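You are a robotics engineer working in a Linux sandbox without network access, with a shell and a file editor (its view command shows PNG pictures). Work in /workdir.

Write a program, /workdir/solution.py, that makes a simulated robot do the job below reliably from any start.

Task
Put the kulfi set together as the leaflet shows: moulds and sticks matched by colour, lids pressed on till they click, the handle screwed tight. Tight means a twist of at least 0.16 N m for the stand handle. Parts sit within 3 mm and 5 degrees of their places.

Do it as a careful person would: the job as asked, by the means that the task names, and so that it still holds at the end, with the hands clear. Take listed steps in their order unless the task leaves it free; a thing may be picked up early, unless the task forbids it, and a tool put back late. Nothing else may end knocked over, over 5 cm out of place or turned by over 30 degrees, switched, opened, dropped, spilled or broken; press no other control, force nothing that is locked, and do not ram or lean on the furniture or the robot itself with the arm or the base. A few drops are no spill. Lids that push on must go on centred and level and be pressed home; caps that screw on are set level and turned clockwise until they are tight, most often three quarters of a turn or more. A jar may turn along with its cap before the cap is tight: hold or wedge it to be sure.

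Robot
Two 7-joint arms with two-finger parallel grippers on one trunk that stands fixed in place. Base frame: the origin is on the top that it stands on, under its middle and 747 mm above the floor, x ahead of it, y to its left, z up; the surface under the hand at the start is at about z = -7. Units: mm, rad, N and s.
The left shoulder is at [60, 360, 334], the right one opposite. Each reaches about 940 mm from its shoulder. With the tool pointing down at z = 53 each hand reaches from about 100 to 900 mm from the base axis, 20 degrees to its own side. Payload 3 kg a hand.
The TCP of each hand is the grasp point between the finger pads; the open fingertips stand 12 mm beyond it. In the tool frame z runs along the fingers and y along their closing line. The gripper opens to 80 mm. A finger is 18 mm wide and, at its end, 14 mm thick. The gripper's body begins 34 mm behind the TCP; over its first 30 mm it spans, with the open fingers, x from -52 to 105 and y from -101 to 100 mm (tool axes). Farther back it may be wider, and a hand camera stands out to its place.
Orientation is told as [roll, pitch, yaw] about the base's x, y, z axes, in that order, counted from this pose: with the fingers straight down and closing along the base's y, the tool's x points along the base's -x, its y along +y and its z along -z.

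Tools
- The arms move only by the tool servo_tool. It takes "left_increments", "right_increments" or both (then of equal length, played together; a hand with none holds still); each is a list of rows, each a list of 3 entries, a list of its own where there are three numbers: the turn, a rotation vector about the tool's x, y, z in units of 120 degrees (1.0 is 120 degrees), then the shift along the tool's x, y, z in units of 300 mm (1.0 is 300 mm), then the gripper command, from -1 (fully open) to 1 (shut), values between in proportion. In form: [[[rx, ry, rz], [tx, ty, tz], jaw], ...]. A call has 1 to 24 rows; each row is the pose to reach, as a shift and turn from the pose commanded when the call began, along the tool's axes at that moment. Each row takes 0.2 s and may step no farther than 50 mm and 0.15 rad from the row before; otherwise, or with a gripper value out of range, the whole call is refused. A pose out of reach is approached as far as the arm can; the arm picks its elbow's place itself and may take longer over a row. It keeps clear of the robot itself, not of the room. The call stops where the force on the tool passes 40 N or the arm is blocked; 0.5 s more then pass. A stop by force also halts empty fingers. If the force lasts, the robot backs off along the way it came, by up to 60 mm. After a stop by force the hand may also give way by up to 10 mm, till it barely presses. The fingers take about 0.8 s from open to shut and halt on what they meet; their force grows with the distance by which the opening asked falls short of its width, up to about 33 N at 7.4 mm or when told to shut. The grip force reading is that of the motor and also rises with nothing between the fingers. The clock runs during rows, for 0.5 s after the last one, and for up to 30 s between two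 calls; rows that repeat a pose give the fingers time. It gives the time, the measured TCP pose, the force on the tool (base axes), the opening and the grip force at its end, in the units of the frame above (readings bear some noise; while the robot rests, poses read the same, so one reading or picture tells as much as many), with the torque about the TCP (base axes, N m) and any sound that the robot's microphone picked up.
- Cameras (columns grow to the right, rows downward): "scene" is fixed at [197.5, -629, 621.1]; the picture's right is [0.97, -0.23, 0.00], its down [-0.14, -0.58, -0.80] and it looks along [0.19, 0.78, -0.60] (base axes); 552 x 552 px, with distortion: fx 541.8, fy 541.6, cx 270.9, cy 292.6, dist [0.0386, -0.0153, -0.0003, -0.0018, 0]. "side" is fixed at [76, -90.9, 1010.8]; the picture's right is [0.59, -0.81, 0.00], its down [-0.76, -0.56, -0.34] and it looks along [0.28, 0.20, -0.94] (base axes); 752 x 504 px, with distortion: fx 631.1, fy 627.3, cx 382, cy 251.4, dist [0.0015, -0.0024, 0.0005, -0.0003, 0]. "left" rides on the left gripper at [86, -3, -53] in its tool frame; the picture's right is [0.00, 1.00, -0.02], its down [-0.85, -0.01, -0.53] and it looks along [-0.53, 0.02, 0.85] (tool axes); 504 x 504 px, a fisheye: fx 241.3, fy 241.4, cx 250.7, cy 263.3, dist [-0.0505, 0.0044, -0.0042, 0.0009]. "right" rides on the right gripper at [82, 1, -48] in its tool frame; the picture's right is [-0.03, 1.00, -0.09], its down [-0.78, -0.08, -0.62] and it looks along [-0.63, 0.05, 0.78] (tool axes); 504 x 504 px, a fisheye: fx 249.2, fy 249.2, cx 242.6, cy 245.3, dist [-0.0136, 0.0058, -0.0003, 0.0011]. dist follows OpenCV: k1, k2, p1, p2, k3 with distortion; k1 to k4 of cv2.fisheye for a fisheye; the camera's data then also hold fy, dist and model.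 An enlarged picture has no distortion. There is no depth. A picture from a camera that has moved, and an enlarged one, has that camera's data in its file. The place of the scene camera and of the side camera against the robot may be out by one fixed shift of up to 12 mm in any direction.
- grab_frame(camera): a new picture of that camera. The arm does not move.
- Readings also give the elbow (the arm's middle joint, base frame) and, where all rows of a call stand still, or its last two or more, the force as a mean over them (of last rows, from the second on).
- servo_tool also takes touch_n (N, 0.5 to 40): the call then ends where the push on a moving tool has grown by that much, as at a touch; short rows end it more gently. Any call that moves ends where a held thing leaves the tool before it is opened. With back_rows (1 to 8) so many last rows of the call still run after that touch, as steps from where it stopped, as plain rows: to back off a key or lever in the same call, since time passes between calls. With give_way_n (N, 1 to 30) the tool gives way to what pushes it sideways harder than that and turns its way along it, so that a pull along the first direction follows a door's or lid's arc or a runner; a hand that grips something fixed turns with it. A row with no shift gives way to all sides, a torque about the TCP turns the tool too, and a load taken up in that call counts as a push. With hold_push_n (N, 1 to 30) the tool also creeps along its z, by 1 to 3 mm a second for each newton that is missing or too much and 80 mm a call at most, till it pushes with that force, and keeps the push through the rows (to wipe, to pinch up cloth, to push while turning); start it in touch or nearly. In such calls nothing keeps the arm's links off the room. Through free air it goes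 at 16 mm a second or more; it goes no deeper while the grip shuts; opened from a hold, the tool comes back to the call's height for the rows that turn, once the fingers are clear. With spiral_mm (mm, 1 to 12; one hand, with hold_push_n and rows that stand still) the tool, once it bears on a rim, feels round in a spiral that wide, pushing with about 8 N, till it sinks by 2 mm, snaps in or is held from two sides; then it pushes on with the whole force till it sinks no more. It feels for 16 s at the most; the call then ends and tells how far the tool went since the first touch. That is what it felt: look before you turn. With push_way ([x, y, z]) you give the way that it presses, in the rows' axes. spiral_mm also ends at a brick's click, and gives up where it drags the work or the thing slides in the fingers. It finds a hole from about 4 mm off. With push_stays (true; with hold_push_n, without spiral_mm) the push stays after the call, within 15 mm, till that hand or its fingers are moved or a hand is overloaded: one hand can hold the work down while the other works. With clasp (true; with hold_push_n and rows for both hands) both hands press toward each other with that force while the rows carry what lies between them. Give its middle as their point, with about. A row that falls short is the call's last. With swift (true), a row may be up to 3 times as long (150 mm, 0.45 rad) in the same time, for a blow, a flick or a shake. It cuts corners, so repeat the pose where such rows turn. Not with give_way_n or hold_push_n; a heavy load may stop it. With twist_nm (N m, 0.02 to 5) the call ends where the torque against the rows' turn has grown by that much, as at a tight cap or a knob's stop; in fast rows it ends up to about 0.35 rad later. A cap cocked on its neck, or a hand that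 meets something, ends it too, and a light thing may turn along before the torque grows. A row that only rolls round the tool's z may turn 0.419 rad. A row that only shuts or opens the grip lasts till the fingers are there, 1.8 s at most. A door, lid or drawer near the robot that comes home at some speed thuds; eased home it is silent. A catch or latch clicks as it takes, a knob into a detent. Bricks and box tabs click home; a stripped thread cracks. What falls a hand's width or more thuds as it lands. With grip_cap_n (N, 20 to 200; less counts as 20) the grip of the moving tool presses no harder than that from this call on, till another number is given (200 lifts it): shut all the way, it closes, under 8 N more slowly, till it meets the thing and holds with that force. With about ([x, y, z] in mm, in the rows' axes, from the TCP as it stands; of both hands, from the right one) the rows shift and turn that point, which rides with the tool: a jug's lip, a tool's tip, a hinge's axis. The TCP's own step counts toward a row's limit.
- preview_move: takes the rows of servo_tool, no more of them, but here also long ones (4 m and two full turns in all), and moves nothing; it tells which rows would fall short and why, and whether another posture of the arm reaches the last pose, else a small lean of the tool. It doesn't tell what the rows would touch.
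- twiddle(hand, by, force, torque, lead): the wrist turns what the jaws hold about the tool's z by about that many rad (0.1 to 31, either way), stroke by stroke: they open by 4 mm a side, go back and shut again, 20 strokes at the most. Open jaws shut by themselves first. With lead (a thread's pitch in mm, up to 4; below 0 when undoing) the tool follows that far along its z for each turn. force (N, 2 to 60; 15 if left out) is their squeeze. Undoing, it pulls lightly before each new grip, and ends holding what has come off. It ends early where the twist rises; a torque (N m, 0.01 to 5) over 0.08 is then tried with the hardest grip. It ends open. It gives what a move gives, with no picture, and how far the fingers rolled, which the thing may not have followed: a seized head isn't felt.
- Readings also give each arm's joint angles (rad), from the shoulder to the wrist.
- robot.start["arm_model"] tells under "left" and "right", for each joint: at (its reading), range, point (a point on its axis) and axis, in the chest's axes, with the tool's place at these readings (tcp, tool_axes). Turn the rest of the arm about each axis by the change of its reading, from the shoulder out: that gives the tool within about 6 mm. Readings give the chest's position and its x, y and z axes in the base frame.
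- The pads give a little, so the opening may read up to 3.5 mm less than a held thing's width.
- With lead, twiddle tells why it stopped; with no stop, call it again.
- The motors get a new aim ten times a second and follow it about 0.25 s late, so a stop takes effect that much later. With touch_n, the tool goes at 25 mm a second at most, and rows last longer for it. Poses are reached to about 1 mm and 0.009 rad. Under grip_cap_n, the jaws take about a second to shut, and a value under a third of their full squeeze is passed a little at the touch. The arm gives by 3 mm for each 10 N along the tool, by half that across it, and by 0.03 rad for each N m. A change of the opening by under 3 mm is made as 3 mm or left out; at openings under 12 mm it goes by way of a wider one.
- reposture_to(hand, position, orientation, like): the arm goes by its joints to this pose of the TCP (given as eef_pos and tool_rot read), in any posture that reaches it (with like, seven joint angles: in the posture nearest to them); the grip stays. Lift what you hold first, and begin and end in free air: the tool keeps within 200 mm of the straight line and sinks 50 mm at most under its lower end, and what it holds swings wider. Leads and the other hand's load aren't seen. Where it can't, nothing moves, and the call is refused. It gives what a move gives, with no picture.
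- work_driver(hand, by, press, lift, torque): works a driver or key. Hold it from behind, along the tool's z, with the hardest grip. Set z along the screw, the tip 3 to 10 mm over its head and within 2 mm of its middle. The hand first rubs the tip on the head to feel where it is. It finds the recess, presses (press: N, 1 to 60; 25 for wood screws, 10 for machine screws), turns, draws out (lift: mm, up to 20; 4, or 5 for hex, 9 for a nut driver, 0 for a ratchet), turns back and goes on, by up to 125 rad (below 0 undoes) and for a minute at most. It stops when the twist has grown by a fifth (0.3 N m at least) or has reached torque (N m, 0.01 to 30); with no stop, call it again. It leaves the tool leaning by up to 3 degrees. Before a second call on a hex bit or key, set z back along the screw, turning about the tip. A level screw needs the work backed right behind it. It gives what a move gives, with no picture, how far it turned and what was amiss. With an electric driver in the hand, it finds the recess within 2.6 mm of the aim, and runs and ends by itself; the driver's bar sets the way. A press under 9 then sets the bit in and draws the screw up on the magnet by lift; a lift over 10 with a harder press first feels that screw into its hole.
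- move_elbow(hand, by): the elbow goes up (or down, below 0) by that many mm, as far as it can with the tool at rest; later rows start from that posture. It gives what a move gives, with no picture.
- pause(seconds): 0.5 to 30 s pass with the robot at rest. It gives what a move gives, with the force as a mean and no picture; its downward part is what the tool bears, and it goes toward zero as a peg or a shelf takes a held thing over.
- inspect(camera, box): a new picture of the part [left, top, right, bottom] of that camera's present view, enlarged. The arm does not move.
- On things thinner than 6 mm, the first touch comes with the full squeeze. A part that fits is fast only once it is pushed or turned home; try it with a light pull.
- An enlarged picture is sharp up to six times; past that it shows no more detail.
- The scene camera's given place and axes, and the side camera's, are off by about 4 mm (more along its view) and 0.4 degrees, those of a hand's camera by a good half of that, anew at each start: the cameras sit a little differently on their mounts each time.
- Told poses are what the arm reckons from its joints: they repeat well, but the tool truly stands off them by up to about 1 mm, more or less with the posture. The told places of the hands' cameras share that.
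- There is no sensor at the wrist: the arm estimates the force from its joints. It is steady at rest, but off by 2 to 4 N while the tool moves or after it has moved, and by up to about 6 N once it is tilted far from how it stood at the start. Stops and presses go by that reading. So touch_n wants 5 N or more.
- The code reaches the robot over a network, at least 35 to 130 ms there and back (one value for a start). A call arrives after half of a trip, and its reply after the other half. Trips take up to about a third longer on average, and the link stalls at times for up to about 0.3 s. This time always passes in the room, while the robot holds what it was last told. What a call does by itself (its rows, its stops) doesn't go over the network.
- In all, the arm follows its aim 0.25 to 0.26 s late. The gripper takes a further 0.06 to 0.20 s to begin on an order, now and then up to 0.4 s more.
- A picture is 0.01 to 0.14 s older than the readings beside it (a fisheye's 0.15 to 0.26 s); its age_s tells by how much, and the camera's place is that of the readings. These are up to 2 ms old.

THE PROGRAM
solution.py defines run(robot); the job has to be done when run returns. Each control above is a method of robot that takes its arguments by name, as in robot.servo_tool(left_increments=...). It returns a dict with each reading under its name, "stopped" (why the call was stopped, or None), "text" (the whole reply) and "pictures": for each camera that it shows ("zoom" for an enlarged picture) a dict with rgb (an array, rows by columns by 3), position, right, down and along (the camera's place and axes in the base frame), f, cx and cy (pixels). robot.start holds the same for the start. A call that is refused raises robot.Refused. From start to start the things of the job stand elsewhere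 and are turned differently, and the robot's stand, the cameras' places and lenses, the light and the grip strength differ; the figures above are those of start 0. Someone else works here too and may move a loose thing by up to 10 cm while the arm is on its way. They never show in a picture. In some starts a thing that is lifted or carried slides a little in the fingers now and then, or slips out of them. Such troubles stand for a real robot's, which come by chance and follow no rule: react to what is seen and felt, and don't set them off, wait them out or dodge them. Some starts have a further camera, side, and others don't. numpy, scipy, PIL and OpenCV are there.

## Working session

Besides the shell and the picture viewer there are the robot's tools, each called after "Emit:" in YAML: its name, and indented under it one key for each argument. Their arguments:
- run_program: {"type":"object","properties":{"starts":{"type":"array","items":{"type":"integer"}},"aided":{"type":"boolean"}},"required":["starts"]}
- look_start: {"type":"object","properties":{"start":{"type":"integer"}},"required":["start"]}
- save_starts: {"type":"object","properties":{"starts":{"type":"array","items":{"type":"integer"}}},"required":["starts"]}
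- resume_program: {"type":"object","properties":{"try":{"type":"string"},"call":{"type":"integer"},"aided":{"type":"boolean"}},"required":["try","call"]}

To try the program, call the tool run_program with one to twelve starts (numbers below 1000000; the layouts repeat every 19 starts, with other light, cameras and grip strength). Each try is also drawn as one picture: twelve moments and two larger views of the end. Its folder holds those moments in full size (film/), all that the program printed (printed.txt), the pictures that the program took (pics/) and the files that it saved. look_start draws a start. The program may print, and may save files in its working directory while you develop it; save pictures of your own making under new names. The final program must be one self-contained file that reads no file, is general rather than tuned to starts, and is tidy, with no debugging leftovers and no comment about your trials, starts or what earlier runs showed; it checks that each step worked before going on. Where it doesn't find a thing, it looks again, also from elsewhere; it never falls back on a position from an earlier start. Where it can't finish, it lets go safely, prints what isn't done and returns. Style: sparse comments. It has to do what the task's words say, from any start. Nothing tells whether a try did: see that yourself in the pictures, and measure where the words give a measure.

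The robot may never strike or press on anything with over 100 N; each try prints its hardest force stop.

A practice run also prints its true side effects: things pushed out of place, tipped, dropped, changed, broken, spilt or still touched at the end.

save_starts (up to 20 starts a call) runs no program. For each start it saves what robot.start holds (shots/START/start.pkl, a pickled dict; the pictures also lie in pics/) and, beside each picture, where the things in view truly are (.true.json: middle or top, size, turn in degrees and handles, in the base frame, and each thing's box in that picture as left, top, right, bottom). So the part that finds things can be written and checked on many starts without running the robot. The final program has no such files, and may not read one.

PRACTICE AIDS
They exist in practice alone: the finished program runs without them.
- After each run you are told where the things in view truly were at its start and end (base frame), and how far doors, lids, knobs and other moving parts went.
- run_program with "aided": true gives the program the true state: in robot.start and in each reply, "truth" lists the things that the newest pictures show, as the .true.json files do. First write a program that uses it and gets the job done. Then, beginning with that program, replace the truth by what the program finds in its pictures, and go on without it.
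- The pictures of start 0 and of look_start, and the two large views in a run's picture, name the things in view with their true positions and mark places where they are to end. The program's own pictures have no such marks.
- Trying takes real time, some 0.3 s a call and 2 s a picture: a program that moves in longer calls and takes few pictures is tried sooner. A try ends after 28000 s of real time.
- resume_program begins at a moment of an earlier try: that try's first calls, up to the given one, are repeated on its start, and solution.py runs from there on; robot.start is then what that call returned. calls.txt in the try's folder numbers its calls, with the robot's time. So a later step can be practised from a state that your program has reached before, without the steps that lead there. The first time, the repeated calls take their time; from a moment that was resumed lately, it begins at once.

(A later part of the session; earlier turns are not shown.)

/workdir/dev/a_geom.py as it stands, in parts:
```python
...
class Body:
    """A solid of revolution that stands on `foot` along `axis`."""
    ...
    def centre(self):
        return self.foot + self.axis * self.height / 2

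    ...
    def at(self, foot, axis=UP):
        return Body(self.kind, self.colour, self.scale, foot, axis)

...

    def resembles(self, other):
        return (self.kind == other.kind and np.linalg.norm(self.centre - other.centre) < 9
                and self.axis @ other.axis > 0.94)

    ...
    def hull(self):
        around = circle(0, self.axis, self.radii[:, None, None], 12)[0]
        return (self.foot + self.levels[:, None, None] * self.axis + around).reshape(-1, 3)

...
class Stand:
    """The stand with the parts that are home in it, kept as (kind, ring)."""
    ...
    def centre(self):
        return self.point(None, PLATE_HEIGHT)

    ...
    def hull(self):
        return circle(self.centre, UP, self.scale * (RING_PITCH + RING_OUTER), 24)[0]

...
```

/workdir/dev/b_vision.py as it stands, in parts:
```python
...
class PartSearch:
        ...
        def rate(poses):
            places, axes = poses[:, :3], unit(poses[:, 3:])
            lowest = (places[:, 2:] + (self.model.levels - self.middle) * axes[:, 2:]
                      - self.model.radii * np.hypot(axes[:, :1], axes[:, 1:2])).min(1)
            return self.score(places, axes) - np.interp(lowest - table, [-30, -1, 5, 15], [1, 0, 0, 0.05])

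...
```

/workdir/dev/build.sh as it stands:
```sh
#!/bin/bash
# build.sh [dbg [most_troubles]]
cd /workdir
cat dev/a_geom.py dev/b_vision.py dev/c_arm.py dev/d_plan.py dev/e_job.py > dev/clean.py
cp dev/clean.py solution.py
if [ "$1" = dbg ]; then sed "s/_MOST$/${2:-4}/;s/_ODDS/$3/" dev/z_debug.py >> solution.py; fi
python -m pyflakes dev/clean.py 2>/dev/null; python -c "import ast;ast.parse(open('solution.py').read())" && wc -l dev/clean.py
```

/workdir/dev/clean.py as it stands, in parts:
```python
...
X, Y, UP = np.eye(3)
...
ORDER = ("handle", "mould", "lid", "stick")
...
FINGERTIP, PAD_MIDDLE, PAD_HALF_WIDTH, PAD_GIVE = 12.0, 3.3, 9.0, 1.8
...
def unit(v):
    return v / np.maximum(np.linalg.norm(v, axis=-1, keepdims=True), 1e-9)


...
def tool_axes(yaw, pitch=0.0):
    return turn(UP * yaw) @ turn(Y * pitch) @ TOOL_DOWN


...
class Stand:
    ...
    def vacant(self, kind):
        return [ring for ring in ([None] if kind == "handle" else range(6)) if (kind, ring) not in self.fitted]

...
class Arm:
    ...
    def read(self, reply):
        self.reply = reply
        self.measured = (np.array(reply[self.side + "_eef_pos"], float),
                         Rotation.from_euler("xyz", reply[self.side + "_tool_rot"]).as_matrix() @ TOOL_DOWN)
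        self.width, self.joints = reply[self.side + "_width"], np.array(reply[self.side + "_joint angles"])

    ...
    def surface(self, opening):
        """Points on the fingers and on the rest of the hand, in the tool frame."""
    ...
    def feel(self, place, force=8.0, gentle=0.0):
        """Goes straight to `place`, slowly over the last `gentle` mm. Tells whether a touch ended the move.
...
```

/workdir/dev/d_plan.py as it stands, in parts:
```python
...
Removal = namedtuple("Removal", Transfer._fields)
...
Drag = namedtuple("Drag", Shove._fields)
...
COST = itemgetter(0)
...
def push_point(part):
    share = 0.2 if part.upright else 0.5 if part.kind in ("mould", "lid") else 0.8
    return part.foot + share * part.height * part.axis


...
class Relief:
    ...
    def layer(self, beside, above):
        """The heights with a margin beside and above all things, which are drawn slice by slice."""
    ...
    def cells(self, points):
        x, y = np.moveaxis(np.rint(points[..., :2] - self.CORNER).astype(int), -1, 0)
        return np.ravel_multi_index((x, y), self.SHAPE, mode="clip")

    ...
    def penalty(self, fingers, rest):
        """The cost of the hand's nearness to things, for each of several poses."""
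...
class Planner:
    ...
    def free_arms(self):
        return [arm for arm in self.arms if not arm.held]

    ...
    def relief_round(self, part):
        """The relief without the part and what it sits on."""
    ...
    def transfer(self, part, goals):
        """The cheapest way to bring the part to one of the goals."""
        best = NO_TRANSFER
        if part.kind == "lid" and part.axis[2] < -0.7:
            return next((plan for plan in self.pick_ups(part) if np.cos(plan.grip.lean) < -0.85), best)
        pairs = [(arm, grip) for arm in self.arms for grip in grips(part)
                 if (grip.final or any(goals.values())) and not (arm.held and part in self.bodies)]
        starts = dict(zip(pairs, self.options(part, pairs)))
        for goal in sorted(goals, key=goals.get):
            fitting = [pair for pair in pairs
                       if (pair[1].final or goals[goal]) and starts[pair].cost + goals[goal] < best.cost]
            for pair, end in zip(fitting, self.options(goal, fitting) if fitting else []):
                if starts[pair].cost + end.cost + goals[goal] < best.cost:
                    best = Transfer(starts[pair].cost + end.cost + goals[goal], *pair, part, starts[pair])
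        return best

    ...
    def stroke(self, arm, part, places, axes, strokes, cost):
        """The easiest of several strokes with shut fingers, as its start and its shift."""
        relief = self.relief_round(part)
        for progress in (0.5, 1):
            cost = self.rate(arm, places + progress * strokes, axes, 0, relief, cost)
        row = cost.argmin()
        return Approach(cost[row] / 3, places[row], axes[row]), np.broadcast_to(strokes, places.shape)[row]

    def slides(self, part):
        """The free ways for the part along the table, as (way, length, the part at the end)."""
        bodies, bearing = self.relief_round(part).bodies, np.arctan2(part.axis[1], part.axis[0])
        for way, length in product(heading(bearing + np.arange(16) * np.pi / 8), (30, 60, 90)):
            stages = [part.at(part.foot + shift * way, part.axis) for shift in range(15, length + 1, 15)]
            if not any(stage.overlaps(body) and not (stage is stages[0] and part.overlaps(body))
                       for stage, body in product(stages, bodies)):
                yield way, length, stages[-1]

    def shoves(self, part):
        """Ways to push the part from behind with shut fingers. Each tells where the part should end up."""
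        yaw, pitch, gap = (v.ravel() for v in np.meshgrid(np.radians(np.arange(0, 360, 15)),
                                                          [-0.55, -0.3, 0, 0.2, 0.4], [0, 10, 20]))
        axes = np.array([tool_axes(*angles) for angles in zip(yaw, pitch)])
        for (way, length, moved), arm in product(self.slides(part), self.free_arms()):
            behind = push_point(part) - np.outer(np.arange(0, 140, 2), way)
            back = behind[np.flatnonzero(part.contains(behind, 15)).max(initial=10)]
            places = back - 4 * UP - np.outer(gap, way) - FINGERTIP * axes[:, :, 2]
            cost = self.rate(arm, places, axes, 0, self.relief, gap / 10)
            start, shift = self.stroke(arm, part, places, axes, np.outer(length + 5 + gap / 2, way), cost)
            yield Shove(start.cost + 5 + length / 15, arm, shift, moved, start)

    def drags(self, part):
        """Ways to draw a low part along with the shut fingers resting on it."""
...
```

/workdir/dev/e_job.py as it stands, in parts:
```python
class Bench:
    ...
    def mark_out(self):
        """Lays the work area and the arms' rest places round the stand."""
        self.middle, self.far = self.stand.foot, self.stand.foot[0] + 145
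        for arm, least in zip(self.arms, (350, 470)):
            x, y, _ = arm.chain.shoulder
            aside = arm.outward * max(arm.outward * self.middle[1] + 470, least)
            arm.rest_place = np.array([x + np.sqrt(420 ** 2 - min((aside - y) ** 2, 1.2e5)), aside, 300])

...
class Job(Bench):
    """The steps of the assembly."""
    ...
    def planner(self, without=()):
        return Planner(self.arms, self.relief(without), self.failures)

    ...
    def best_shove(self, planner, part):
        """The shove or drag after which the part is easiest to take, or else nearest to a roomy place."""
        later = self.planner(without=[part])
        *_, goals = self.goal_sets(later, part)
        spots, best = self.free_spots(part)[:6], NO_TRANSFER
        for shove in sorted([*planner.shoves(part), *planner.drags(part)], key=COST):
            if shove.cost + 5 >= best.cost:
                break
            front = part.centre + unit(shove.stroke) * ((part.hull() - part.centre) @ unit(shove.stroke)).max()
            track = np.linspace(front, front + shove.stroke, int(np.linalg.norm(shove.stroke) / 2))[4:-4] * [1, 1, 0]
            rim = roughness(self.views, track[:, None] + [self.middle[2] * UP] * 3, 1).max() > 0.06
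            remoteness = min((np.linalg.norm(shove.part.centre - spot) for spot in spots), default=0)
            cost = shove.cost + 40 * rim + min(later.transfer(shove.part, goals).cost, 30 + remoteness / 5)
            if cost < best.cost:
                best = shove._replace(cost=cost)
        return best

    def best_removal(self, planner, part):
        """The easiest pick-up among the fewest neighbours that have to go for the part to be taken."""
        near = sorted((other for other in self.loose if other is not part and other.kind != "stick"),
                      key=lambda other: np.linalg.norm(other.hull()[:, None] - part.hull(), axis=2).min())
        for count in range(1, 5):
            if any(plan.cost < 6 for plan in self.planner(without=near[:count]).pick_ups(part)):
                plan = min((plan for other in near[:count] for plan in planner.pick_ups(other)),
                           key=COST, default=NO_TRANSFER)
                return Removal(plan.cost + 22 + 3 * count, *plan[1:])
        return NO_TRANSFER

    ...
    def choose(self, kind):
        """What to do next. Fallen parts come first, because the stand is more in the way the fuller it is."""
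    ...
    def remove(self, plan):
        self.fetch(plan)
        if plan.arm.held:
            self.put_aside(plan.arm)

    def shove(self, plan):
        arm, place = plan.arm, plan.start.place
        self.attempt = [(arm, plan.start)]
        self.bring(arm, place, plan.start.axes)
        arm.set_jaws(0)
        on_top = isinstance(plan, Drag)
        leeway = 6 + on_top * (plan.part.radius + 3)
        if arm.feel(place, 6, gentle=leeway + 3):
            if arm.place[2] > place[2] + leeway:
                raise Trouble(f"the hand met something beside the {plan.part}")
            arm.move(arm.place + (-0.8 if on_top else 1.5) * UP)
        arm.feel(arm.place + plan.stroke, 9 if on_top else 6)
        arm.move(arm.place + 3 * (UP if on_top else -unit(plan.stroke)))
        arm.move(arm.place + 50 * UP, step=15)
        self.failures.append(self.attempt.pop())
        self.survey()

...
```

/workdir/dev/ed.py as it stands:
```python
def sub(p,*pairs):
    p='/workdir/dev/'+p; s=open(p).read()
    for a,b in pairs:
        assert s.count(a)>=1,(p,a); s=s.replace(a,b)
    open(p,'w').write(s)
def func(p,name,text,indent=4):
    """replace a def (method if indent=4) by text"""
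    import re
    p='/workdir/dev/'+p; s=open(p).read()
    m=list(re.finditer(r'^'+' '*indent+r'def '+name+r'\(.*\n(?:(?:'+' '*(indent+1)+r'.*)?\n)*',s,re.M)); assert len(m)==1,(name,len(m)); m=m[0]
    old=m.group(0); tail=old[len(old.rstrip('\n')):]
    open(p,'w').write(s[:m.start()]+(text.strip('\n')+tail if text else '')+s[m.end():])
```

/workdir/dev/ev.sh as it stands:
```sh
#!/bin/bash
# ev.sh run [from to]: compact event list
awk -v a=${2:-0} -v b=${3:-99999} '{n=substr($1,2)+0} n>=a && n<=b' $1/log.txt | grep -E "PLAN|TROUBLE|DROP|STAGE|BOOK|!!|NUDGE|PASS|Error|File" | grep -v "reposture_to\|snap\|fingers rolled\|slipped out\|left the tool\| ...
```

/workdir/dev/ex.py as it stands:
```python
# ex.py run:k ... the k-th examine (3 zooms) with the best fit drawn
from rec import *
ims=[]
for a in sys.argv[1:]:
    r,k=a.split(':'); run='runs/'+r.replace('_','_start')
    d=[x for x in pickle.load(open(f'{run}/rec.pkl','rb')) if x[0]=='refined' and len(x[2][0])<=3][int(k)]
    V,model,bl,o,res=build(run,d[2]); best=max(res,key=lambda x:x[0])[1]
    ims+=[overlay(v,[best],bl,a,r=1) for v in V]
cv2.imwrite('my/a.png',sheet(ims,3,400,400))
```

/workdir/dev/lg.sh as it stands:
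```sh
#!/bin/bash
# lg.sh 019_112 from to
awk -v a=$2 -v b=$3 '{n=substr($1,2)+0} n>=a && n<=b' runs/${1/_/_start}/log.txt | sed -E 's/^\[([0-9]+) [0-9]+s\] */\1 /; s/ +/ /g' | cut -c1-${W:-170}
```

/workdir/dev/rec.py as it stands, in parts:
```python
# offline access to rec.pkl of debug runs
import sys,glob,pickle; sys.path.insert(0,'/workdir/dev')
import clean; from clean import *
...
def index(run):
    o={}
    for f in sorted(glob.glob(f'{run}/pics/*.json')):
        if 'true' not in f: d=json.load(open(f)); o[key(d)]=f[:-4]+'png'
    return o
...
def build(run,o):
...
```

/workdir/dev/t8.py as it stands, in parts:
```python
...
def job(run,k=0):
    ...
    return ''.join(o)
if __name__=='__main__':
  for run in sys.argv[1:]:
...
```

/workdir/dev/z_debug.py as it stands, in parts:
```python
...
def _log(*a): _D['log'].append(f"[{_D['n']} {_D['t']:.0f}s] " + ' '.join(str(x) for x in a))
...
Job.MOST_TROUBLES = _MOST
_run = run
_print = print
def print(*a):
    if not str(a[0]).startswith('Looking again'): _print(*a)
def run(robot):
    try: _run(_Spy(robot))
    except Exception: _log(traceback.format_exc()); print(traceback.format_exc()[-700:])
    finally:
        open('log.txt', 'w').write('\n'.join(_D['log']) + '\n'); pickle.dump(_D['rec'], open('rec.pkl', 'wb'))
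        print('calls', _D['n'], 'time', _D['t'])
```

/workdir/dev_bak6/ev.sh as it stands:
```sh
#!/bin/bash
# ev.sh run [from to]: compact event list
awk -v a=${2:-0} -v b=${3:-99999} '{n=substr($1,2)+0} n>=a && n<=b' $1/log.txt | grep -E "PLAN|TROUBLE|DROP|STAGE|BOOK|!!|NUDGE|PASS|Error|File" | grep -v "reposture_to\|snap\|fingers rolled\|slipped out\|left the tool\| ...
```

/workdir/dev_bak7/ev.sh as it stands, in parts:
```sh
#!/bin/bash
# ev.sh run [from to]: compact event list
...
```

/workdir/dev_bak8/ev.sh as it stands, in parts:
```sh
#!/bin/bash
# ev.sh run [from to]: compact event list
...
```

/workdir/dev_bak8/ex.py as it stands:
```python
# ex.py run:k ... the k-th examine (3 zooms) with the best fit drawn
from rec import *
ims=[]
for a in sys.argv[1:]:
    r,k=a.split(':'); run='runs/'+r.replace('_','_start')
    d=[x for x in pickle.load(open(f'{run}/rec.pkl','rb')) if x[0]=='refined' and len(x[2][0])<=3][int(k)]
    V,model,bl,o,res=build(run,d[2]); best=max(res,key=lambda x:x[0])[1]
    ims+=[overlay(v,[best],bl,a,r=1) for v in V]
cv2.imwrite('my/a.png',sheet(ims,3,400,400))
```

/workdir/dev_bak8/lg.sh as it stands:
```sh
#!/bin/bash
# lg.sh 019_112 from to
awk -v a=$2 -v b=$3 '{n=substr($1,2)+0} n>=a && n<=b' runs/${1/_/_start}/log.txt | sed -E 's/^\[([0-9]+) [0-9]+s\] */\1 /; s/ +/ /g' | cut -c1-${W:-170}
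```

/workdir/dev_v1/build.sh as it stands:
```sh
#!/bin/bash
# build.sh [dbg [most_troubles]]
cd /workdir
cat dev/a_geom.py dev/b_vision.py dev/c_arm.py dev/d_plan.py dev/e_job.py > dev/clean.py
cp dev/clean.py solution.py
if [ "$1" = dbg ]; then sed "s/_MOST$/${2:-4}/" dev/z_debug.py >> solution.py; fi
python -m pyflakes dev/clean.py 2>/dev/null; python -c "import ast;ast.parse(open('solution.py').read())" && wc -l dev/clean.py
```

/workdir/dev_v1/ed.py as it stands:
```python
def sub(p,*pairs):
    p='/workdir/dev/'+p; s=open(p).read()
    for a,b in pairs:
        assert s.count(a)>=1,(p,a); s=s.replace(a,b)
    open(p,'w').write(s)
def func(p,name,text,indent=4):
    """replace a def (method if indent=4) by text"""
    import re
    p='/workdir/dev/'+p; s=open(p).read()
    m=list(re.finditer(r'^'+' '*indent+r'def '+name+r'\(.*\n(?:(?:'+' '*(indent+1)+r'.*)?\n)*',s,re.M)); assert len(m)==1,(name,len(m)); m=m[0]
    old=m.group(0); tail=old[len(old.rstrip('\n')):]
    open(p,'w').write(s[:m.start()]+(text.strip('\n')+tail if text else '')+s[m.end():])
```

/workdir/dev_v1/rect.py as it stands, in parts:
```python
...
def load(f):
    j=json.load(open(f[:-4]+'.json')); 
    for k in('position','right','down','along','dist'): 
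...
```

```bash
cd /workdir && cat > /tmp/q.py <<'E'
import sys; sys.path.insert(0,'/workdir/dev')
from t8 import *
for run,k in (('runs/021_start134',2),('runs/018_start100',-1)):
    J0=job(run,0); J=job(run,k); J.far=J0.far; J.sockets=J0.sockets
    P=J.planner()
    for part in [p for p in J.loose if not p.upright]:
        print(part,part.centre,part.axis*100,J.stand.foot,J.stand.radius,J.far,len(list(P.slides(part))))
        A=[(yaw,pitch) for yaw in np.radians(np.arange(0, 360, 15)) for pitch in np.arange(-0.9, 0.7, 0.15)]
        axes = np.array([tool_axes(*a) for a in A])
        places = push_point(part) - FINGERTIP * axes[:, :, 2]
        R=P.relief_round(part)
        for arm in J.arms:
            f,r=[places[:,None]+p@axes.swapaxes(1,2) for p in arm.surface(0)]
            ok=lambda p:(R.layer(.5,.5)[R.cells(p)]<p[...,2]).all(1)
            print(arm.side,ok(f).sum(),ok(r).sum(),(ok(f)&ok(r)).sum(),np.isfinite(R.penalty(f,r)).sum(),np.sort(P.rate(arm,places,axes,0,R,0))[:3])
        print([ (d.cost) for d in sorted(P.drags(part),key=COST)[:3]])
E
OMP_NUM_THREADS=1 python /tmp/q.py
```

```text
yellow stick [446. 136.   8.] [ -8. 100.  -4.] [343. 124.  -1.] 88.26821727221325 504.23529044494876 28
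left 99 14 14 0 [inf inf inf]
right 99 14 14 0 [inf inf inf]
[np.float64(inf), np.float64(inf), np.float64(inf)]
```

```bash
cd /workdir && cat >> dev/t8.py <<'E'
def state(a):
    """job at survey k with the following examine results applied"""
    r,k=a.split(':'); run='runs/'+r.replace('_','_start'); J0=job(run,0); J=job(run,int(k)); J.far=J0.far; J.sockets=J0.sockets
    R=pickle.load(open(f'{run}/rec.pkl','rb')); i=[j for j,r in enumerate(R) if r[0]=='survey'][int(k)]
    for r in R[i+1:]:
        if r[0]=='survey' or (r[0]=='fit' and r[1]=='locate'): break
        if r[0]=='refined' and len(r[2][0])<=3:
            o,res=build(run,r[2][3:]); best=max(res,key=lambda x:x[0]+.05*x[1].upright)[1]
            J.loose.remove(min(J.loose,key=lambda b:np.linalg.norm(b.centre-o[0][1].centre))); J.loose.append(best)
    return J
E
python - <<'E'
s=open('/workdir/dev/t8.py').read(); i=s.index("if __name__"); j=s.index("def state"); open('/workdir/dev/t8.py','w').write(s[:i]+s[j:]+s[i:j])
E
cat > dev/t15.py <<'E'
# t15.py 018_103:1 ... what choose() does at survey k
from t8 import *
for a in sys.argv[1:]:
    J=state(a); t0=time.time(); kind=[k for k in ORDER if J.stand.vacant(k)][0]
    for i in range(4):
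        try: p=J.choose(kind)
        except Trouble as e: print(a,e); break
        print(a,type(p).__name__,p.part,p.part.foot,p.arm.side,'%.1f/%.1f'%(p.cost,p.start.cost),getattr(p,'stroke',''),'z',100*p.start.axes[:,2],'%.0fs'%(time.time()-t0))
        if isinstance(p,Removal): J.loose.remove(p.part)
        else: break
E
grep -c SURVEY runs/020_start125/log.txt runs/020_start131/log.txt
OMP_NUM_THREADS=1 python dev/t15.py 021_134:2 & OMP_NUM_THREADS=1 python dev/t15.py 020_125:-1; wait
```

```text
runs/020_start125/log.txt:6
runs/020_start131/log.txt:8
020_125:-1 Transfer white lid [ 235. -163.    1.] left 0.4/0.0  z [   0.    0. -100.] 4s
021_134:2 no lid can be reached
```

```bash
cd /workdir && sed -i "s/^for run,k in .*/for a in sys.argv[1:]:/; s/^    J0=job.*/    J=state(a)/" /tmp/q.py && OMP_NUM_THREADS=1 python /tmp/q.py 021_134:2; grep SURVEY runs/020_start125/log.txt | cut -c1-160
```

```text
white lid [440.  11.  21.] [ 64.  43. -64.] [281. 196.  -4.] 97.77628802242384 521.607749010667 24
left 44 6 3 0 [inf inf inf]
right 44 1 1 0 [inf inf inf]
[np.float64(inf), np.float64(inf), np.float64(inf)]
[126 165s] SURVEY 6 views 19 of 19 cpu5 stand [353.4  91.6  -3.1] | bh455,303 pm252,296 pm255,486 ym225,378 ym311,350 gm338,290 gm378,442 wl235,-163 wl331,-96 w
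[428 720s] SURVEY 6 views 12 of 12 cpu18 stand [352.8  93.7  -3.1] | wl235,-163 wl331,-96 wl355,-163 wl239,-259 wl335,-266 ps437,-80 ps433,-170 ys435,-126 ys429
[500 835s] SURVEY 6 views 12 of 12 cpu19 stand [352.8  93.7  -3.1] | wl332,-95 wl355,-163 wl235,-163 wl239,-260 wl335,-266 ps432,-170 ps437,-79 ys434,-125 ys429
[577 966s] SURVEY 6 views 12 of 12 cpu18 stand [352.8  93.7  -3.1] | wl235,-163 wl355,-163 wl331,-96 wl240,-260 wl335,-266 ps432,-170 ps438,-80 ys434,-126 ys429
[650 1087s] SURVEY 6 views 12 of 12 cpu24 stand [352.6  93.5  -3.1] | wl235,-163 wl331,-96 wl355,-164 wl239,-260 wl335,-266 ps432,-170 ps437,-79 ys429,-261 ys43
[718 1203s] SURVEY 6 views 12 of 12 cpu23 stand [352.7  93.7  -3.1] | wl235,-163 wl331,-96 wl355,-163 wl239,-259 wl336,-266 ps432,-170 ps437,-79 ys434,-125 ys42
```

```bash
cd /workdir && cat > /tmp/e2.py <<'E'
import sys; sys.path.insert(0,'/workdir/dev')
from ed import *
func('d_plan.py','drags','''
    def drags(self, lid):
        """Ways to draw a lid out of a corner, with the shut fingers resting on its leading edge."""
        axes = np.array([tool_axes(yaw, pitch) for yaw in np.radians(np.arange(0, 360, 15))
                         for pitch in np.arange(-0.8, 0.7, 0.1)])
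        for (way, length, moved), arm in product(self.slides(lid), self.free_arms()):
            edge = lid.centre + 0.8 * lid.radius * unit(way - (way @ lid.axis) * lid.axis)
            places = edge - FINGERTIP * axes[:, :, 2]
            cost = self.rate(arm, places, axes, 0, self.relief_round(lid), 0)
            start, shift = self.stroke(arm, lid, places, axes, (length + 5) * way, cost)
            yield Drag(start.cost + 7 + length / 15, arm, shift, moved, start)
''',4)
func('d_plan.py','push_point','',0)
sub('d_plan.py',('''        for (way, length, moved), arm in product(self.slides(part), self.free_arms()):
            behind = push_point(part) - np''','''        share = 0.2 if part.upright else 0.5 if part.kind in ("mould", "lid") else 0.8
        for (way, length, moved), arm in product(self.slides(part), self.free_arms()):
            behind = part.foot + share * part.height * part.axis - np'''))
sub('e_job.py',('''        for shove in sorted([*planner.shoves(part), *planner.drags(part)], key=COST):''',
'''        for shove in sorted([*planner.shoves(part), *(planner.drags(part) if part.kind == "lid" else [])], key=COST):'''),
('''        leeway = 6 + on_top * (plan.part.radius + 3)
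        if arm.feel(place, 6, gentle=leeway + 3):''','''        leeway, beyond = (25, 6) if on_top else (6, 0)
        if arm.feel(place - beyond * UP, 6, gentle=leeway + 3):'''))
E
python /tmp/e2.py && dev/build.sh dbg 16 && (OMP_NUM_THREADS=1 python dev/t15.py 021_134:2 & (cd /workdir; dev/ev.sh runs/020_start125 400 | head -20); wait)
```

```text
1956 dev/clean.py
452 BOOK white-lid loose [ 80 -64 -67] tilt160
452 PLAN white-lid [497 14 16] az-0.94 left lean-149 cost1.5/1.5
466 TROUBLE the hand met something beside the white-lid
524 BOOK white-lid loose [ 82 -64 -66] tilt172
524 PLAN white-lid [500 14 17] az-0.99 right lean-161 cost1.2/1.2
543 TROUBLE the hand met something beside the white-lid
597 BOOK white-lid loose [ 83 -64 -67] tilt169
597 PLAN white-lid [500 14 16] az-0.98 right lean-157 cost5.2/5.2
616 TROUBLE the hand met something beside the white-lid
670 BOOK white-lid loose [ 87 -64 -69 ] tilt179
670 PLAN white-lid [504 14 14] az-1.00 left lean191 cost5.7/5.7
684 TROUBLE the hand met something beside the white-lid
742 BOOK white-lid loose [ 86 -64 -68] tilt179
742 PLAN white-lid [504 14 15] az-1.00 right lean-161 cost6.0/6.0
760 TROUBLE the hand met something beside the white-lid
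021_134:2 Drag white lid [409.  24.  27.] right 56.4/3.2 [-29.  19.   0.] z [ 28. -49. -83.] 15s
```

```bash
cd /workdir && cat > /tmp/e3.py <<'E'
import sys; sys.path.insert(0,'/workdir/dev')
from ed import *
sub('d_plan.py',('''part.axis[2] < -0.7:''','''part.axis[2] < -0.2:'''),
('''                yield way, length, stages[-1]''','''                yield way, length, stages[-1].flat() if part.kind == "lid" else stages[-1]'''))
sub('a_geom.py',('''    def resembles(self''','''    def flat(self):
        """The part after it has fallen onto its lower end."""
        axis = np.copysign(UP, self.axis[2])
        return self.at(np.r_[self.centre[:2], self.hull()[:, 2].min()] + (UP - axis) * self.height / 2, axis)

    def resembles(self'''))
sub('e_job.py',('''if other is not part and other.kind != "stick"),''','''if other is not part),'''),
('''                return Removal(plan.cost + 22 + 3 * count, *plan[1:])''','''                effort = sum(10 if other.kind == "stick" else 3 for other in near[:count])
                return Removal(plan.cost + 22 + effort, *plan[1:])'''))
sub('z_debug.py',('''_run = run
''','''_run = run
_STATE = None
_STOP = None
if _STOP: ORDER = ORDER; _choose = Job.choose
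def _stop_choose(s, kind):
    if kind == _STOP: raise KeyboardInterrupt
    return _choose(s, kind)
if _STOP: Job.choose = _stop_choose
def _unplain(o):
    if o[0] == 'B': return Body(*o[1:])
    s = Stand(o[1], 0, o[3], o[4]); s.axes = o[2]; s.fitted = o[5]; return s
if _STATE:
    def _run(robot):
        import base64
        st = pickle.loads(base64.b64decode(_STATE)); J = Job(robot)
        J.stand = _unplain(st['stand']); J.loose = [_unplain(b) for b in st['loose']]; J.sockets = [_unplain(b) for b in st['sockets']]
        J.mark_out(); J.middle, J.far, J.views, J.secured = st['middle'], st['far'], [None], set(J.stand.fitted)
        for a, e in zip(J.arms, st['eyes']): a.eye_error = e
        J.find_stand = J.mark_out = J.calibrate = lambda: None
        J.run()
'''),
('''    except Exception: _log(''','''    except KeyboardInterrupt: print('stopped early as asked')
    except Exception: _log('''))
E
python /tmp/e3.py && cat > dev/rs.py <<'E'
# rs.py 021_134:k [stopkind] : embed the state at survey k into the debug solution.py (for resume_program);  rs.py - stopkind
from t8 import *
import base64,re
s=open('solution.py').read()
if sys.argv[1]!='-':
    J=state(sys.argv[1]); run='runs/'+sys.argv[1].split(':')[0].replace('_','_start')
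    l=[x for x in open(run+'/log.txt') if 'CALIB' in x][-1]; eyes=[np.array(e.split(),float)*[1,1,1,.001,.001,.001] for e in re.findall(r'\[([^\]]*)\]',l)[-2:]]
    B=lambda o:('B',o.kind,o.colour,o.scale,o.foot,o.axis); o=J.stand
    st=dict(stand=('S',o.foot,o.axes,o.scale,o.colours,set(o.fitted)),loose=list(map(B,J.loose)),sockets=list(map(B,J.sockets)),middle=J.middle,far=J.far,eyes=eyes)
    s=s.replace('_STATE = None','_STATE = %r'%base64.b64encode(pickle.dumps(st)))
if len(sys.argv)>2: s=s.replace('_STOP = None','_STOP = %r'%sys.argv[2])
open('solution.py','w').write(s)
E
dev/build.sh dbg 8 && OMP_NUM_THREADS=1 python dev/t15.py 021_134:2 && python dev/rs.py 021_134:2 stick
```

```text
1962 dev/clean.py
021_134:2 Drag white lid [415.  28.  19.] right 21.9/3.2 [-29.  19.   0.] z [ 28. -49. -83.] 16s
```

Emit:
resume_program:
  try: "021_start134"
  call: 828
  aided: true

```text
start 134: the program ran to its end; ended at 1434 s after 0 calls; force stops 0; side effects: none; picture: runs/022_start134/film.png
truly, at the start (base frame, mm): kulfi stand middle [282.0, 198.0, 41.0], turned 96.0 degrees; yellow kulfi mould middle [253.0, 457.0, 45.0], turned -45.0 degrees; yellow kulfi stick middle [462.0, -22.0, 62.0], turned -89.0 degrees; green kulfi mould middle [343.0, 555.0, 45.0], turned 39.0 degrees; green kulfi stick middle [461.0, -114.0, 62.0], turned -89.0 degrees; pink kulfi mould middle [375.0, 441.0, 45.0], turned 137.0 degrees; pink kulfi stick middle [459.0, 24.0, 62.0], turned -89.0 degrees; yellow kulfi mould middle [341.0, 364.0, 45.0], turned -132.0 degrees; yellow kulfi stick middle [464.0, -159.0, 62.0], turned -89.0 degrees; green kulfi mould middle [283.0, 379.0, 45.0], turned 61.0 degrees; green kulfi stick middle [466.0, -208.0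, 62.0], turned -89.0 degrees; pink kulfi mould middle [284.0, 546.0, 45.0], turned 127.0 degrees; pink kulfi stick middle [461.0, -69.0, 62.0], turned -89.0 degrees; stand handle middle [465.0, 431.0, 50.0], turned -21.0 degrees; mould lid middle [383.0, -102.0, 9.0], turned -92.0 degrees; mould lid middle [268.0, -6.0, 9.0], turned 84.0 degrees
truly, at the end (base frame, mm): kulfi stand middle [282.0, 198.0, 41.0], turned 95.0 degrees; yellow kulfi mould middle [276.0, 265.0, 49.0], turned -127.0 degrees; yellow kulfi stick middle [462.0, -22.0, 62.0], turned -89.0 degrees; green kulfi mould middle [343.0, 170.0, 49.0], turned -60.0 degrees; green kulfi stick middle [461.0, -114.0, 62.0], turned -89.0 degrees; pink kulfi mould middle [337.0, 237.0, 49.0], turned 115.0 degrees; pink kulfi stick middle [459.0, 24.0, 62.0], turned -89.0 degrees; yellow kulfi mould middle [288.0, 130.0, 49.0], turned 93.0 degrees; yellow kulfi stick middle [464.0, -159.0, 62.0], turned -89.0 degrees; green kulfi mould middle [221.0, 226.0, 49.0], turned 24.0 degrees; green kulfi stick middle [466.0, -208.0, 62.0], turned -89.0 degrees; pink kulfi mould middle [228.0, 158.0, 49.0], turned 7.0 degrees; pink kulfi stick middle [462.0, -69.0, 62.0], turned -89.0 degrees; stand handle middle [282.0, 198.0, 125.0], turned 151.0 degrees; mould lid middle [276.0, 265.0, 94.0], turned 15.0 degrees; mould lid middle [337.0, 237.0, 94.0], turned 93.0 degrees
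recent call last):
  File "solution.py", line 2079, in run
    try: _run(_Spy(robot))
         ~~~~^^^^^^^^^^^^^
  File "solution.py", line 2069, in _run
    st = pickle.loads(base64.b64decode(_STATE)); J = Job(robot)
                                                     ~~~^^^^^^^
  File "solution.py", line 1526, in __init__
    super().__init__(robot)
    ~~~~~~~~~~~~~~~~^^^^^^^
  File "solution.py", line 1262, in __init__
    self.arms = left, right = Arm(robot, "left"), Arm(robot, "right")
                              ~~~^^^^^^^^^^^^^^^
  File "solution.py", line 821, in __init__
    self.lens = robot.start["pictures"][side]
                ~~~~~~~~~~~~~~~~~~~~~~~^^^^^^
KeyError: 'left'

calls 0 time 0.0
```

```bash
cd /workdir && python - <<'E'
import sys; sys.path.insert(0,'/workdir/dev')
from ed import *
sub('z_debug.py',("        st = pickle.loads(base64","        robot.start = {**robot.start, **robot.pause(seconds=1), 'pictures': {k: robot.grab_frame(camera=k)['pictures'][k] for k in ('left', 'right')}}\n        st = pickle.loads(base64"))
E
dev/build.sh dbg 8 && python dev/rs.py 021_134:2 stick
```

```text
1962 dev/clean.py
```

Emit:
resume_program:
  try: "021_start134"
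  call: 828

```text
start 134: the program ran to its end; ended at 2683 s after 651 calls; force stops 0; side effects: none; picture: runs/023_start134/film.png
truly, at the start (base frame, mm): kulfi stand middle [282.0, 198.0, 41.0], turned 96.0 degrees; yellow kulfi mould middle [253.0, 457.0, 45.0], turned -45.0 degrees; yellow kulfi stick middle [462.0, -22.0, 62.0], turned -89.0 degrees; green kulfi mould middle [343.0, 555.0, 45.0], turned 39.0 degrees; green kulfi stick middle [461.0, -114.0, 62.0], turned -89.0 degrees; pink kulfi mould middle [375.0, 441.0, 45.0], turned 137.0 degrees; pink kulfi stick middle [459.0, 24.0, 62.0], turned -89.0 degrees; yellow kulfi mould middle [341.0, 364.0, 45.0], turned -132.0 degrees; yellow kulfi stick middle [464.0, -159.0, 62.0], turned -89.0 degrees; green kulfi mould middle [283.0, 379.0, 45.0], turned 61.0 degrees; green kulfi stick middle [466.0, -208.0, 62.0], turned -89.0 degrees; pink kulfi mould middle [284.0, 546.0, 45.0], turned 127.0 degrees; pink kulfi stick middle [461.0, -69.0, 62.0], turned -89.0 degrees; stand handle middle [465.0, 431.0, 50.0], turned -21.0 degrees; mould lid middle [383.0, -102.0, 9.0], turned -92.0 degrees; mould lid middle [268.0, -6.0, 9.0], turned 84.0 degrees
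truly, at the end (base frame, mm): kulfi stand middle [282.0, 198.0, 41.0], turned 95.0 degrees; yellow kulfi mould middle [276.0, 265.0, 49.0], turned -127.0 degrees; yellow kulfi stick middle [462.0, -22.0, 62.0], turned -89.0 degrees; green kulfi mould middle [343.0, 170.0, 49.0], turned -60.0 degrees; green kulfi stick middle [462.0, -114.0, 62.0], turned -89.0 degrees; pink kulfi mould middle [337.0, 237.0, 49.0], turned 115.0 degrees; pink kulfi stick middle [509.0, 99.0, 9.0], turned -15.0 degrees; yellow kulfi mould middle [288.0, 130.0, 49.0], turned 93.0 degrees; yellow kulfi stick middle [464.0, -160.0, 62.0], turned -89.0 degrees; green kulfi mould middle [221.0, 226.0, 49.0], turned 24.0 degrees; green kulfi stick middle [466.0, -208.0, 62.0], turned -89.0 degrees; pink kulfi mould middle [228.0, 158.0, 49.0], turned 7.0 degrees; pink kulfi stick middle [462.0, -68.0, 62.0], turned -89.0 degrees; stand handle middle [282.0, 198.0, 125.0], turned 151.0 degrees; mould lid middle [276.0, 265.0, 94.0], turned 15.0 degrees; mould lid middle [337.0, 237.0, 94.0], turned 93.0 degrees
stopped early as asked
calls 651 time 2681.9
```

```bash
cd /workdir && W=150 dev/ev.sh runs/023_start134; dev/lg.sh 023_134 50 75 | cut -c1-200
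```

```text
40 PLAN white-lid [442 10 0] right lean36 cost14.8/9.1
48 TROUBLE the white-lid is not where it was
103 BOOK white-lid loose [ 91 -161 -57] tilt130 
103 PLAN DRAG white-lid [410 5 18] az-1.00 right SHOVE[-34 -6 0 ] cost16.7/6.7
172 BOOK white-lid loose [ 91 -160 -57] tilt130 
172 PLAN DRAG white-lid [409 16 18] az-1.00 right SHOVE[-34 6 0 ] cost19.2/6.9
183 TROUBLE the hand met something beside the white-lid
238 BOOK white-lid loose [ 91 -163 -57] tilt131 
238 TROUBLE no lid can be reached
295 BOOK white-lid loose [ 91 -163 -57] tilt132 
356 PLAN DRAG white-lid [410 2 19 ] az-1.00 left SHOVE[-34 -5 0 ] cost12.0/2.0
423 BOOK white-lid loose [ 86 -155 -57] tilt132 
423 PLAN DRAG white-lid [410 -1 19] az-1.00 left SHOVE[-27 -21 0 ] cost16.0/5.4
494 BOOK white-lid loose [ 86 -154 -57] tilt133 
494 PLAN DRAG white-lid [430 76 19] az-1.00 right SHOVE[-3 64 0 ] cost15.3/3.8
562 BOOK white-lid loose [ 88 -158 -66] tilt179 
562 PLAN white-lid [431 8 18] az-1.00 left lean197 cost7.7/7.7
606 STAGE white-lid [304 -0 -1]
615 PLAN white-lid [304 -0 1] right lean0 cost1.0/0.0
651 BOOK white-lid home
```

```bash
cd /workdir && dev/lg.sh 023_134 103 562 | grep -v "refined" | cut -c1-170; grep -n "" runs/023_start134/calls.txt | tail -1
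```

```text
103 BOOK white lid loose [ 91.3 -161.1 -57.7] tilt130.1 
103 PLAN DRAG white lid [410.3 5. 18.7] az-1.00 right SHOVE[-34.3 -6.9 0. ] cost16.7/6.7 cpu15
112 width 0.0 q [0.45, 0.46, 0.55, 1.99, -0.69, 1.3, -0.46]
113 feel 6 touch left over [-0.5 0.2 19.1] F [0.4 1.1 0.8]
152 SURVEY 6 views 7 of 7 cpu17 stand [280.7 195.2 -3.7] | wl~441,12 ps461,-71 ys462,-159 ys461,-22 gs467,-210 gs461,-115 ps458,23
172 BOOK white lid loose [ 91. -160.3 -57.7] tilt130.1 
172 PLAN DRAG white lid [409.8 16.8 18.7] az-1.00 right SHOVE[-34.4 6.2 0. ] cost19.2/6.9 cpu17
181 width 0.0 q [0.55, 0.39, 0.4, 2.03, -0.58, 1.17, -0.52]
183 feel 6 touch left over [ 0.4 0.5 34. ] F [-0.8 1.6 -1.1]
183 TROUBLE the hand met something beside the white lid
218 SURVEY 6 views 7 of 7 cpu17 stand [280.7 195.2 -3.7] | wl~442,8 ps461,-70 ys460,-22 ys463,-159 gs466,-209 gs460,-115 ps458,23
238 BOOK white lid loose [ 91.9 -163.4 -57.8] tilt131.2 
238 TROUBLE no lid can be reached
271 SURVEY 6 views 7 of 7 cpu18 stand [280.7 195.3 -3.7] | wl~442,7 ps461,-71 ys464,-159 ys460,-22 gs466,-209 gs460,-115 ps458,23
295 BOOK white lid loose [ 91.9 -163.5 -57.5] tilt132.4 
295 TROUBLE no lid can be reached
304 !! reposture_to [[0.257, -0.393, 0.01, 2.515, 0.007, 1.016, 0.262], [-0.066, -0.356, -0.194, 2.529, -0.082, 0.96, -0.202], [460.0, 250.5, 320.1], [465.7, -470.7, 300.
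332 SURVEY 6 views 7 of 7 cpu18 stand [280.9 195.1 -3.7] | wl~442,8 ps461,-71 ys462,-23 ys463,-159 gs466,-210 gs461,-116 ps458,22
356 BOOK white lid loose [ 91.5 -163.4 -57.7] tilt132.5 
356 PLAN DRAG white lid [410.4 2.7 19. ] az-1.00 left SHOVE[-34.5 -5.7 0. ] cost12.0/2.0 cpu13
360 width 0.0 q [0.72, 0.12, 0.04, 2.52, -0.16, 0.32, 0.39]
361 feel 6 touch left over [-0.4 -0.9 19. ] F [ 1.4 -2.2 1.2]
399 SURVEY 6 views 7 of 7 cpu17 stand [281. 195.5 -3.7] | wl~435,17 ps460,-70 ys463,-159 ys461,-22 gs467,-210 gs460,-116 ps458,23
423 BOOK white lid loose [ 86.2 -155.5 -57.3] tilt132.7 
423 PLAN DRAG white lid [410.5 -1.7 19.6] az-1.00 left SHOVE[-27.8 -21.2 0. ] cost16.0/5.4 cpu16
427 width 0.0 q [0.88, 0.11, -0.13, 2.57, -0.28, 0.18, 0.49]
428 feel 6 touch left over [-0. -0.9 17.4] F [ 1.5 -0.4 2.3]
447 !! reposture_to [[0.258, -0.386, 0.009, 2.508, 0.005, 1.026, 0.26], [-0.119, -0.349, -0.14, 2.527, -0.063, 0.965, -0.213], [460.0, 250.0, 319.9], [465.4, -469.6, 299.
470 SURVEY 6 views 7 of 7 cpu17 stand [280.6 195.6 -3.7] | wl~435,18 ps461,-71 ys462,-159 ys461,-22 gs466,-210 gs461,-115 ps458,23
494 BOOK white lid loose [ 86. -154.5 -57.1] tilt133.5 
494 PLAN DRAG white lid [430.8 76.2 19.8] az-1.00 right SHOVE[-3.9 64.9 0. ] cost15.3/3.8 cpu18
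503 width 0.0 q [0.47, 0.23, 0.35, 2.33, -0.48, 0.5, -1.92]
504 feel 6 free left over [ 0.2 -0.2 -0.1] F [-0.9 -1.2 2. ]
542 SURVEY 6 views 7 of 7 cpu9 stand [280.8 194.7 -3.7] | wl~433,1 ps458,23 ps461,-71 ys462,-159 ys461,-22 gs466,-209 gs461,-115
562 BOOK white lid loose [ 88.7 -158.9 -66.3] tilt179.5 
562 PLAN white lid [431.1 8. 18.6] az-1.00 left lean197 w52.8 cost7.7/7.7 cpu3
1479:1479 2682.5 s inspect
```

```bash
cd /workdir && OMP_NUM_THREADS=1 python dev/ex.py 023_134:1 023_134:5 023_134:6
```

```text
(no output)
```

View /workdir/my/a.png

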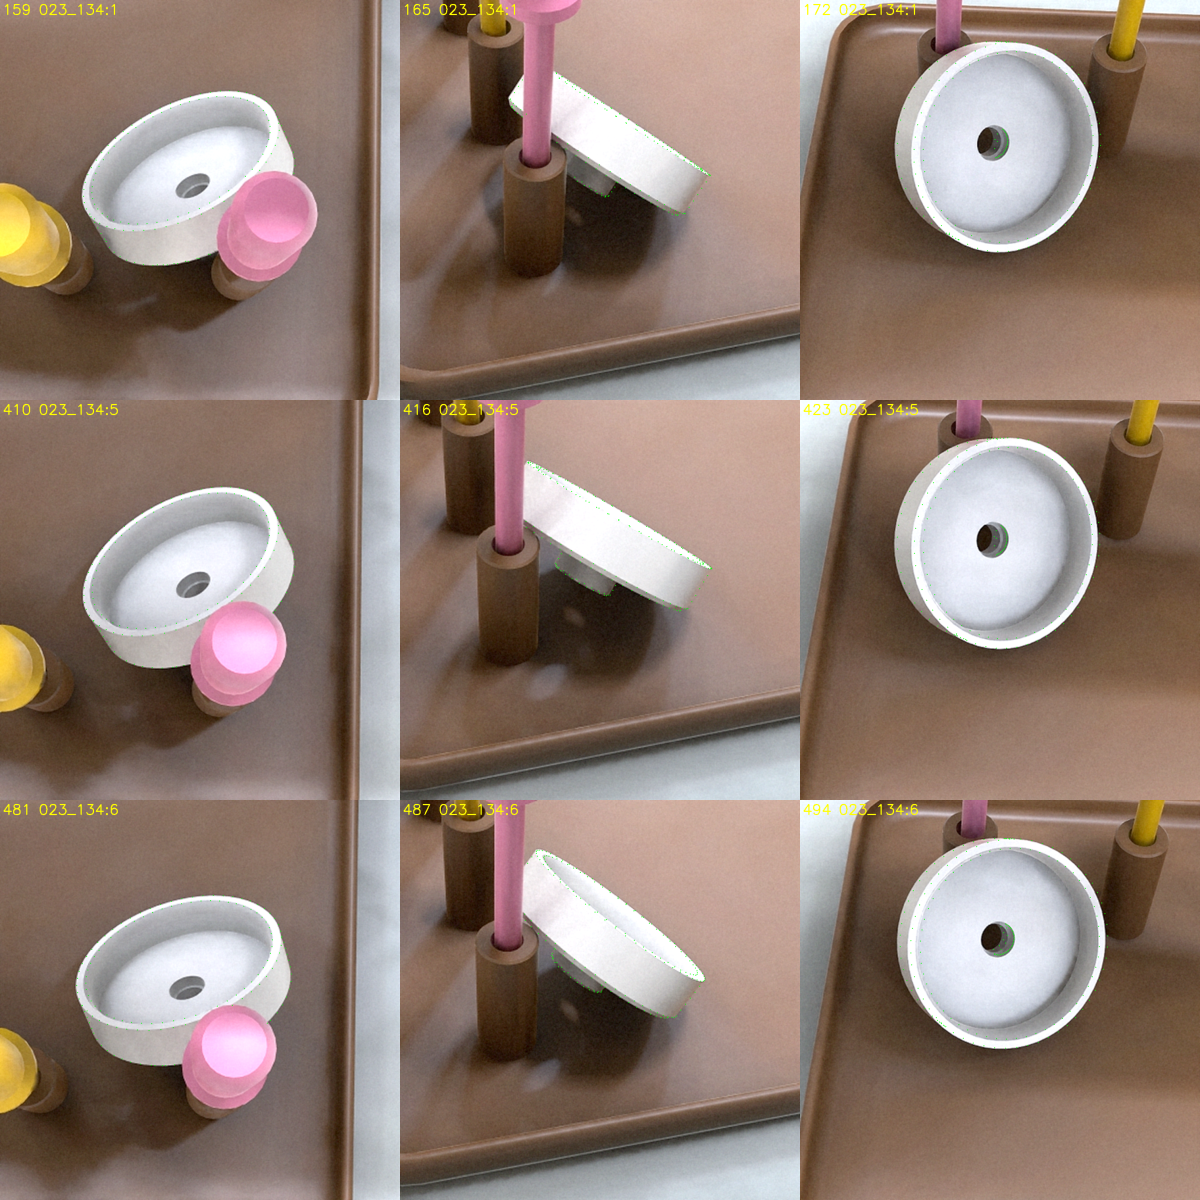

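```bash
cd /workdir && cat > /tmp/q.py <<'E'
import sys; sys.path.insert(0,'/workdir/dev')
from t8 import *
for a in sys.argv[1:]:
    J=state(a); P=J.planner()
    for part in [p for p in J.loose if not p.upright]:
        print(part,part.centre,part.axis*100,len(list(P.slides(part))),[s.foot for s in J.sockets])
        print([ (round(d.cost,1),d.arm.side,d.stroke) for d in sorted(P.drags(part),key=COST)[:6]])
        print(J.best_removal(P,part)[:1])
E
OMP_NUM_THREADS=1 python /tmp/q.py 023_134:2 & OMP_NUM_THREADS=1 python /tmp/q.py 023_134:4; wait
```

```text
white lid [440.   8.  21.] [ 63.  39. -67.] 18 [array([461., -70.,   0.]), array([ 462., -159.,    0.]), array([461., -23.,   0.]), array([ 466., -209.,    0.]), array([ 461., -115.,    0.]), array([458.,  23.,  -1.])]
[(np.float64(inf), 'left', array([-19.,  30.,   0.])), (np.float64(inf), 'right', array([-19.,  30.,   0.])), (np.float64(inf), 'left', array([-34.,  55.,   0.])), (np.float64(inf), 'right', array([-34.,  55.,   0.])), (np.float64(inf), 'left', array([-50.,  81.,   0.])), (np.float64(inf), 'right', array([-50.,  81.,   0.]))]
(inf,)
white lid [439.  11.  21.] [ 63.  44. -64.] 24 [array([461., -70.,   0.]), array([ 462., -159.,    0.]), array([461., -23.,   0.]), array([ 466., -209.,    0.]), array([ 461., -115.,    0.]), array([458.,  23.,  -1.])]
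[(np.float64(11.6), 'right', array([-29.,  19.,   0.])), (np.float64(13.5), 'right', array([-7., 34.,  0.])), (np.float64(14.0), 'right', array([-14.,  64.,   0.])), (np.float64(inf), 'left', array([-7., 34.,  0.])), (np.float64(inf), 'left', array([-14.,  64.,   0.])), (np.float64(inf), 'left', array([-20.,  93.,   0.]))]
(inf,)
```

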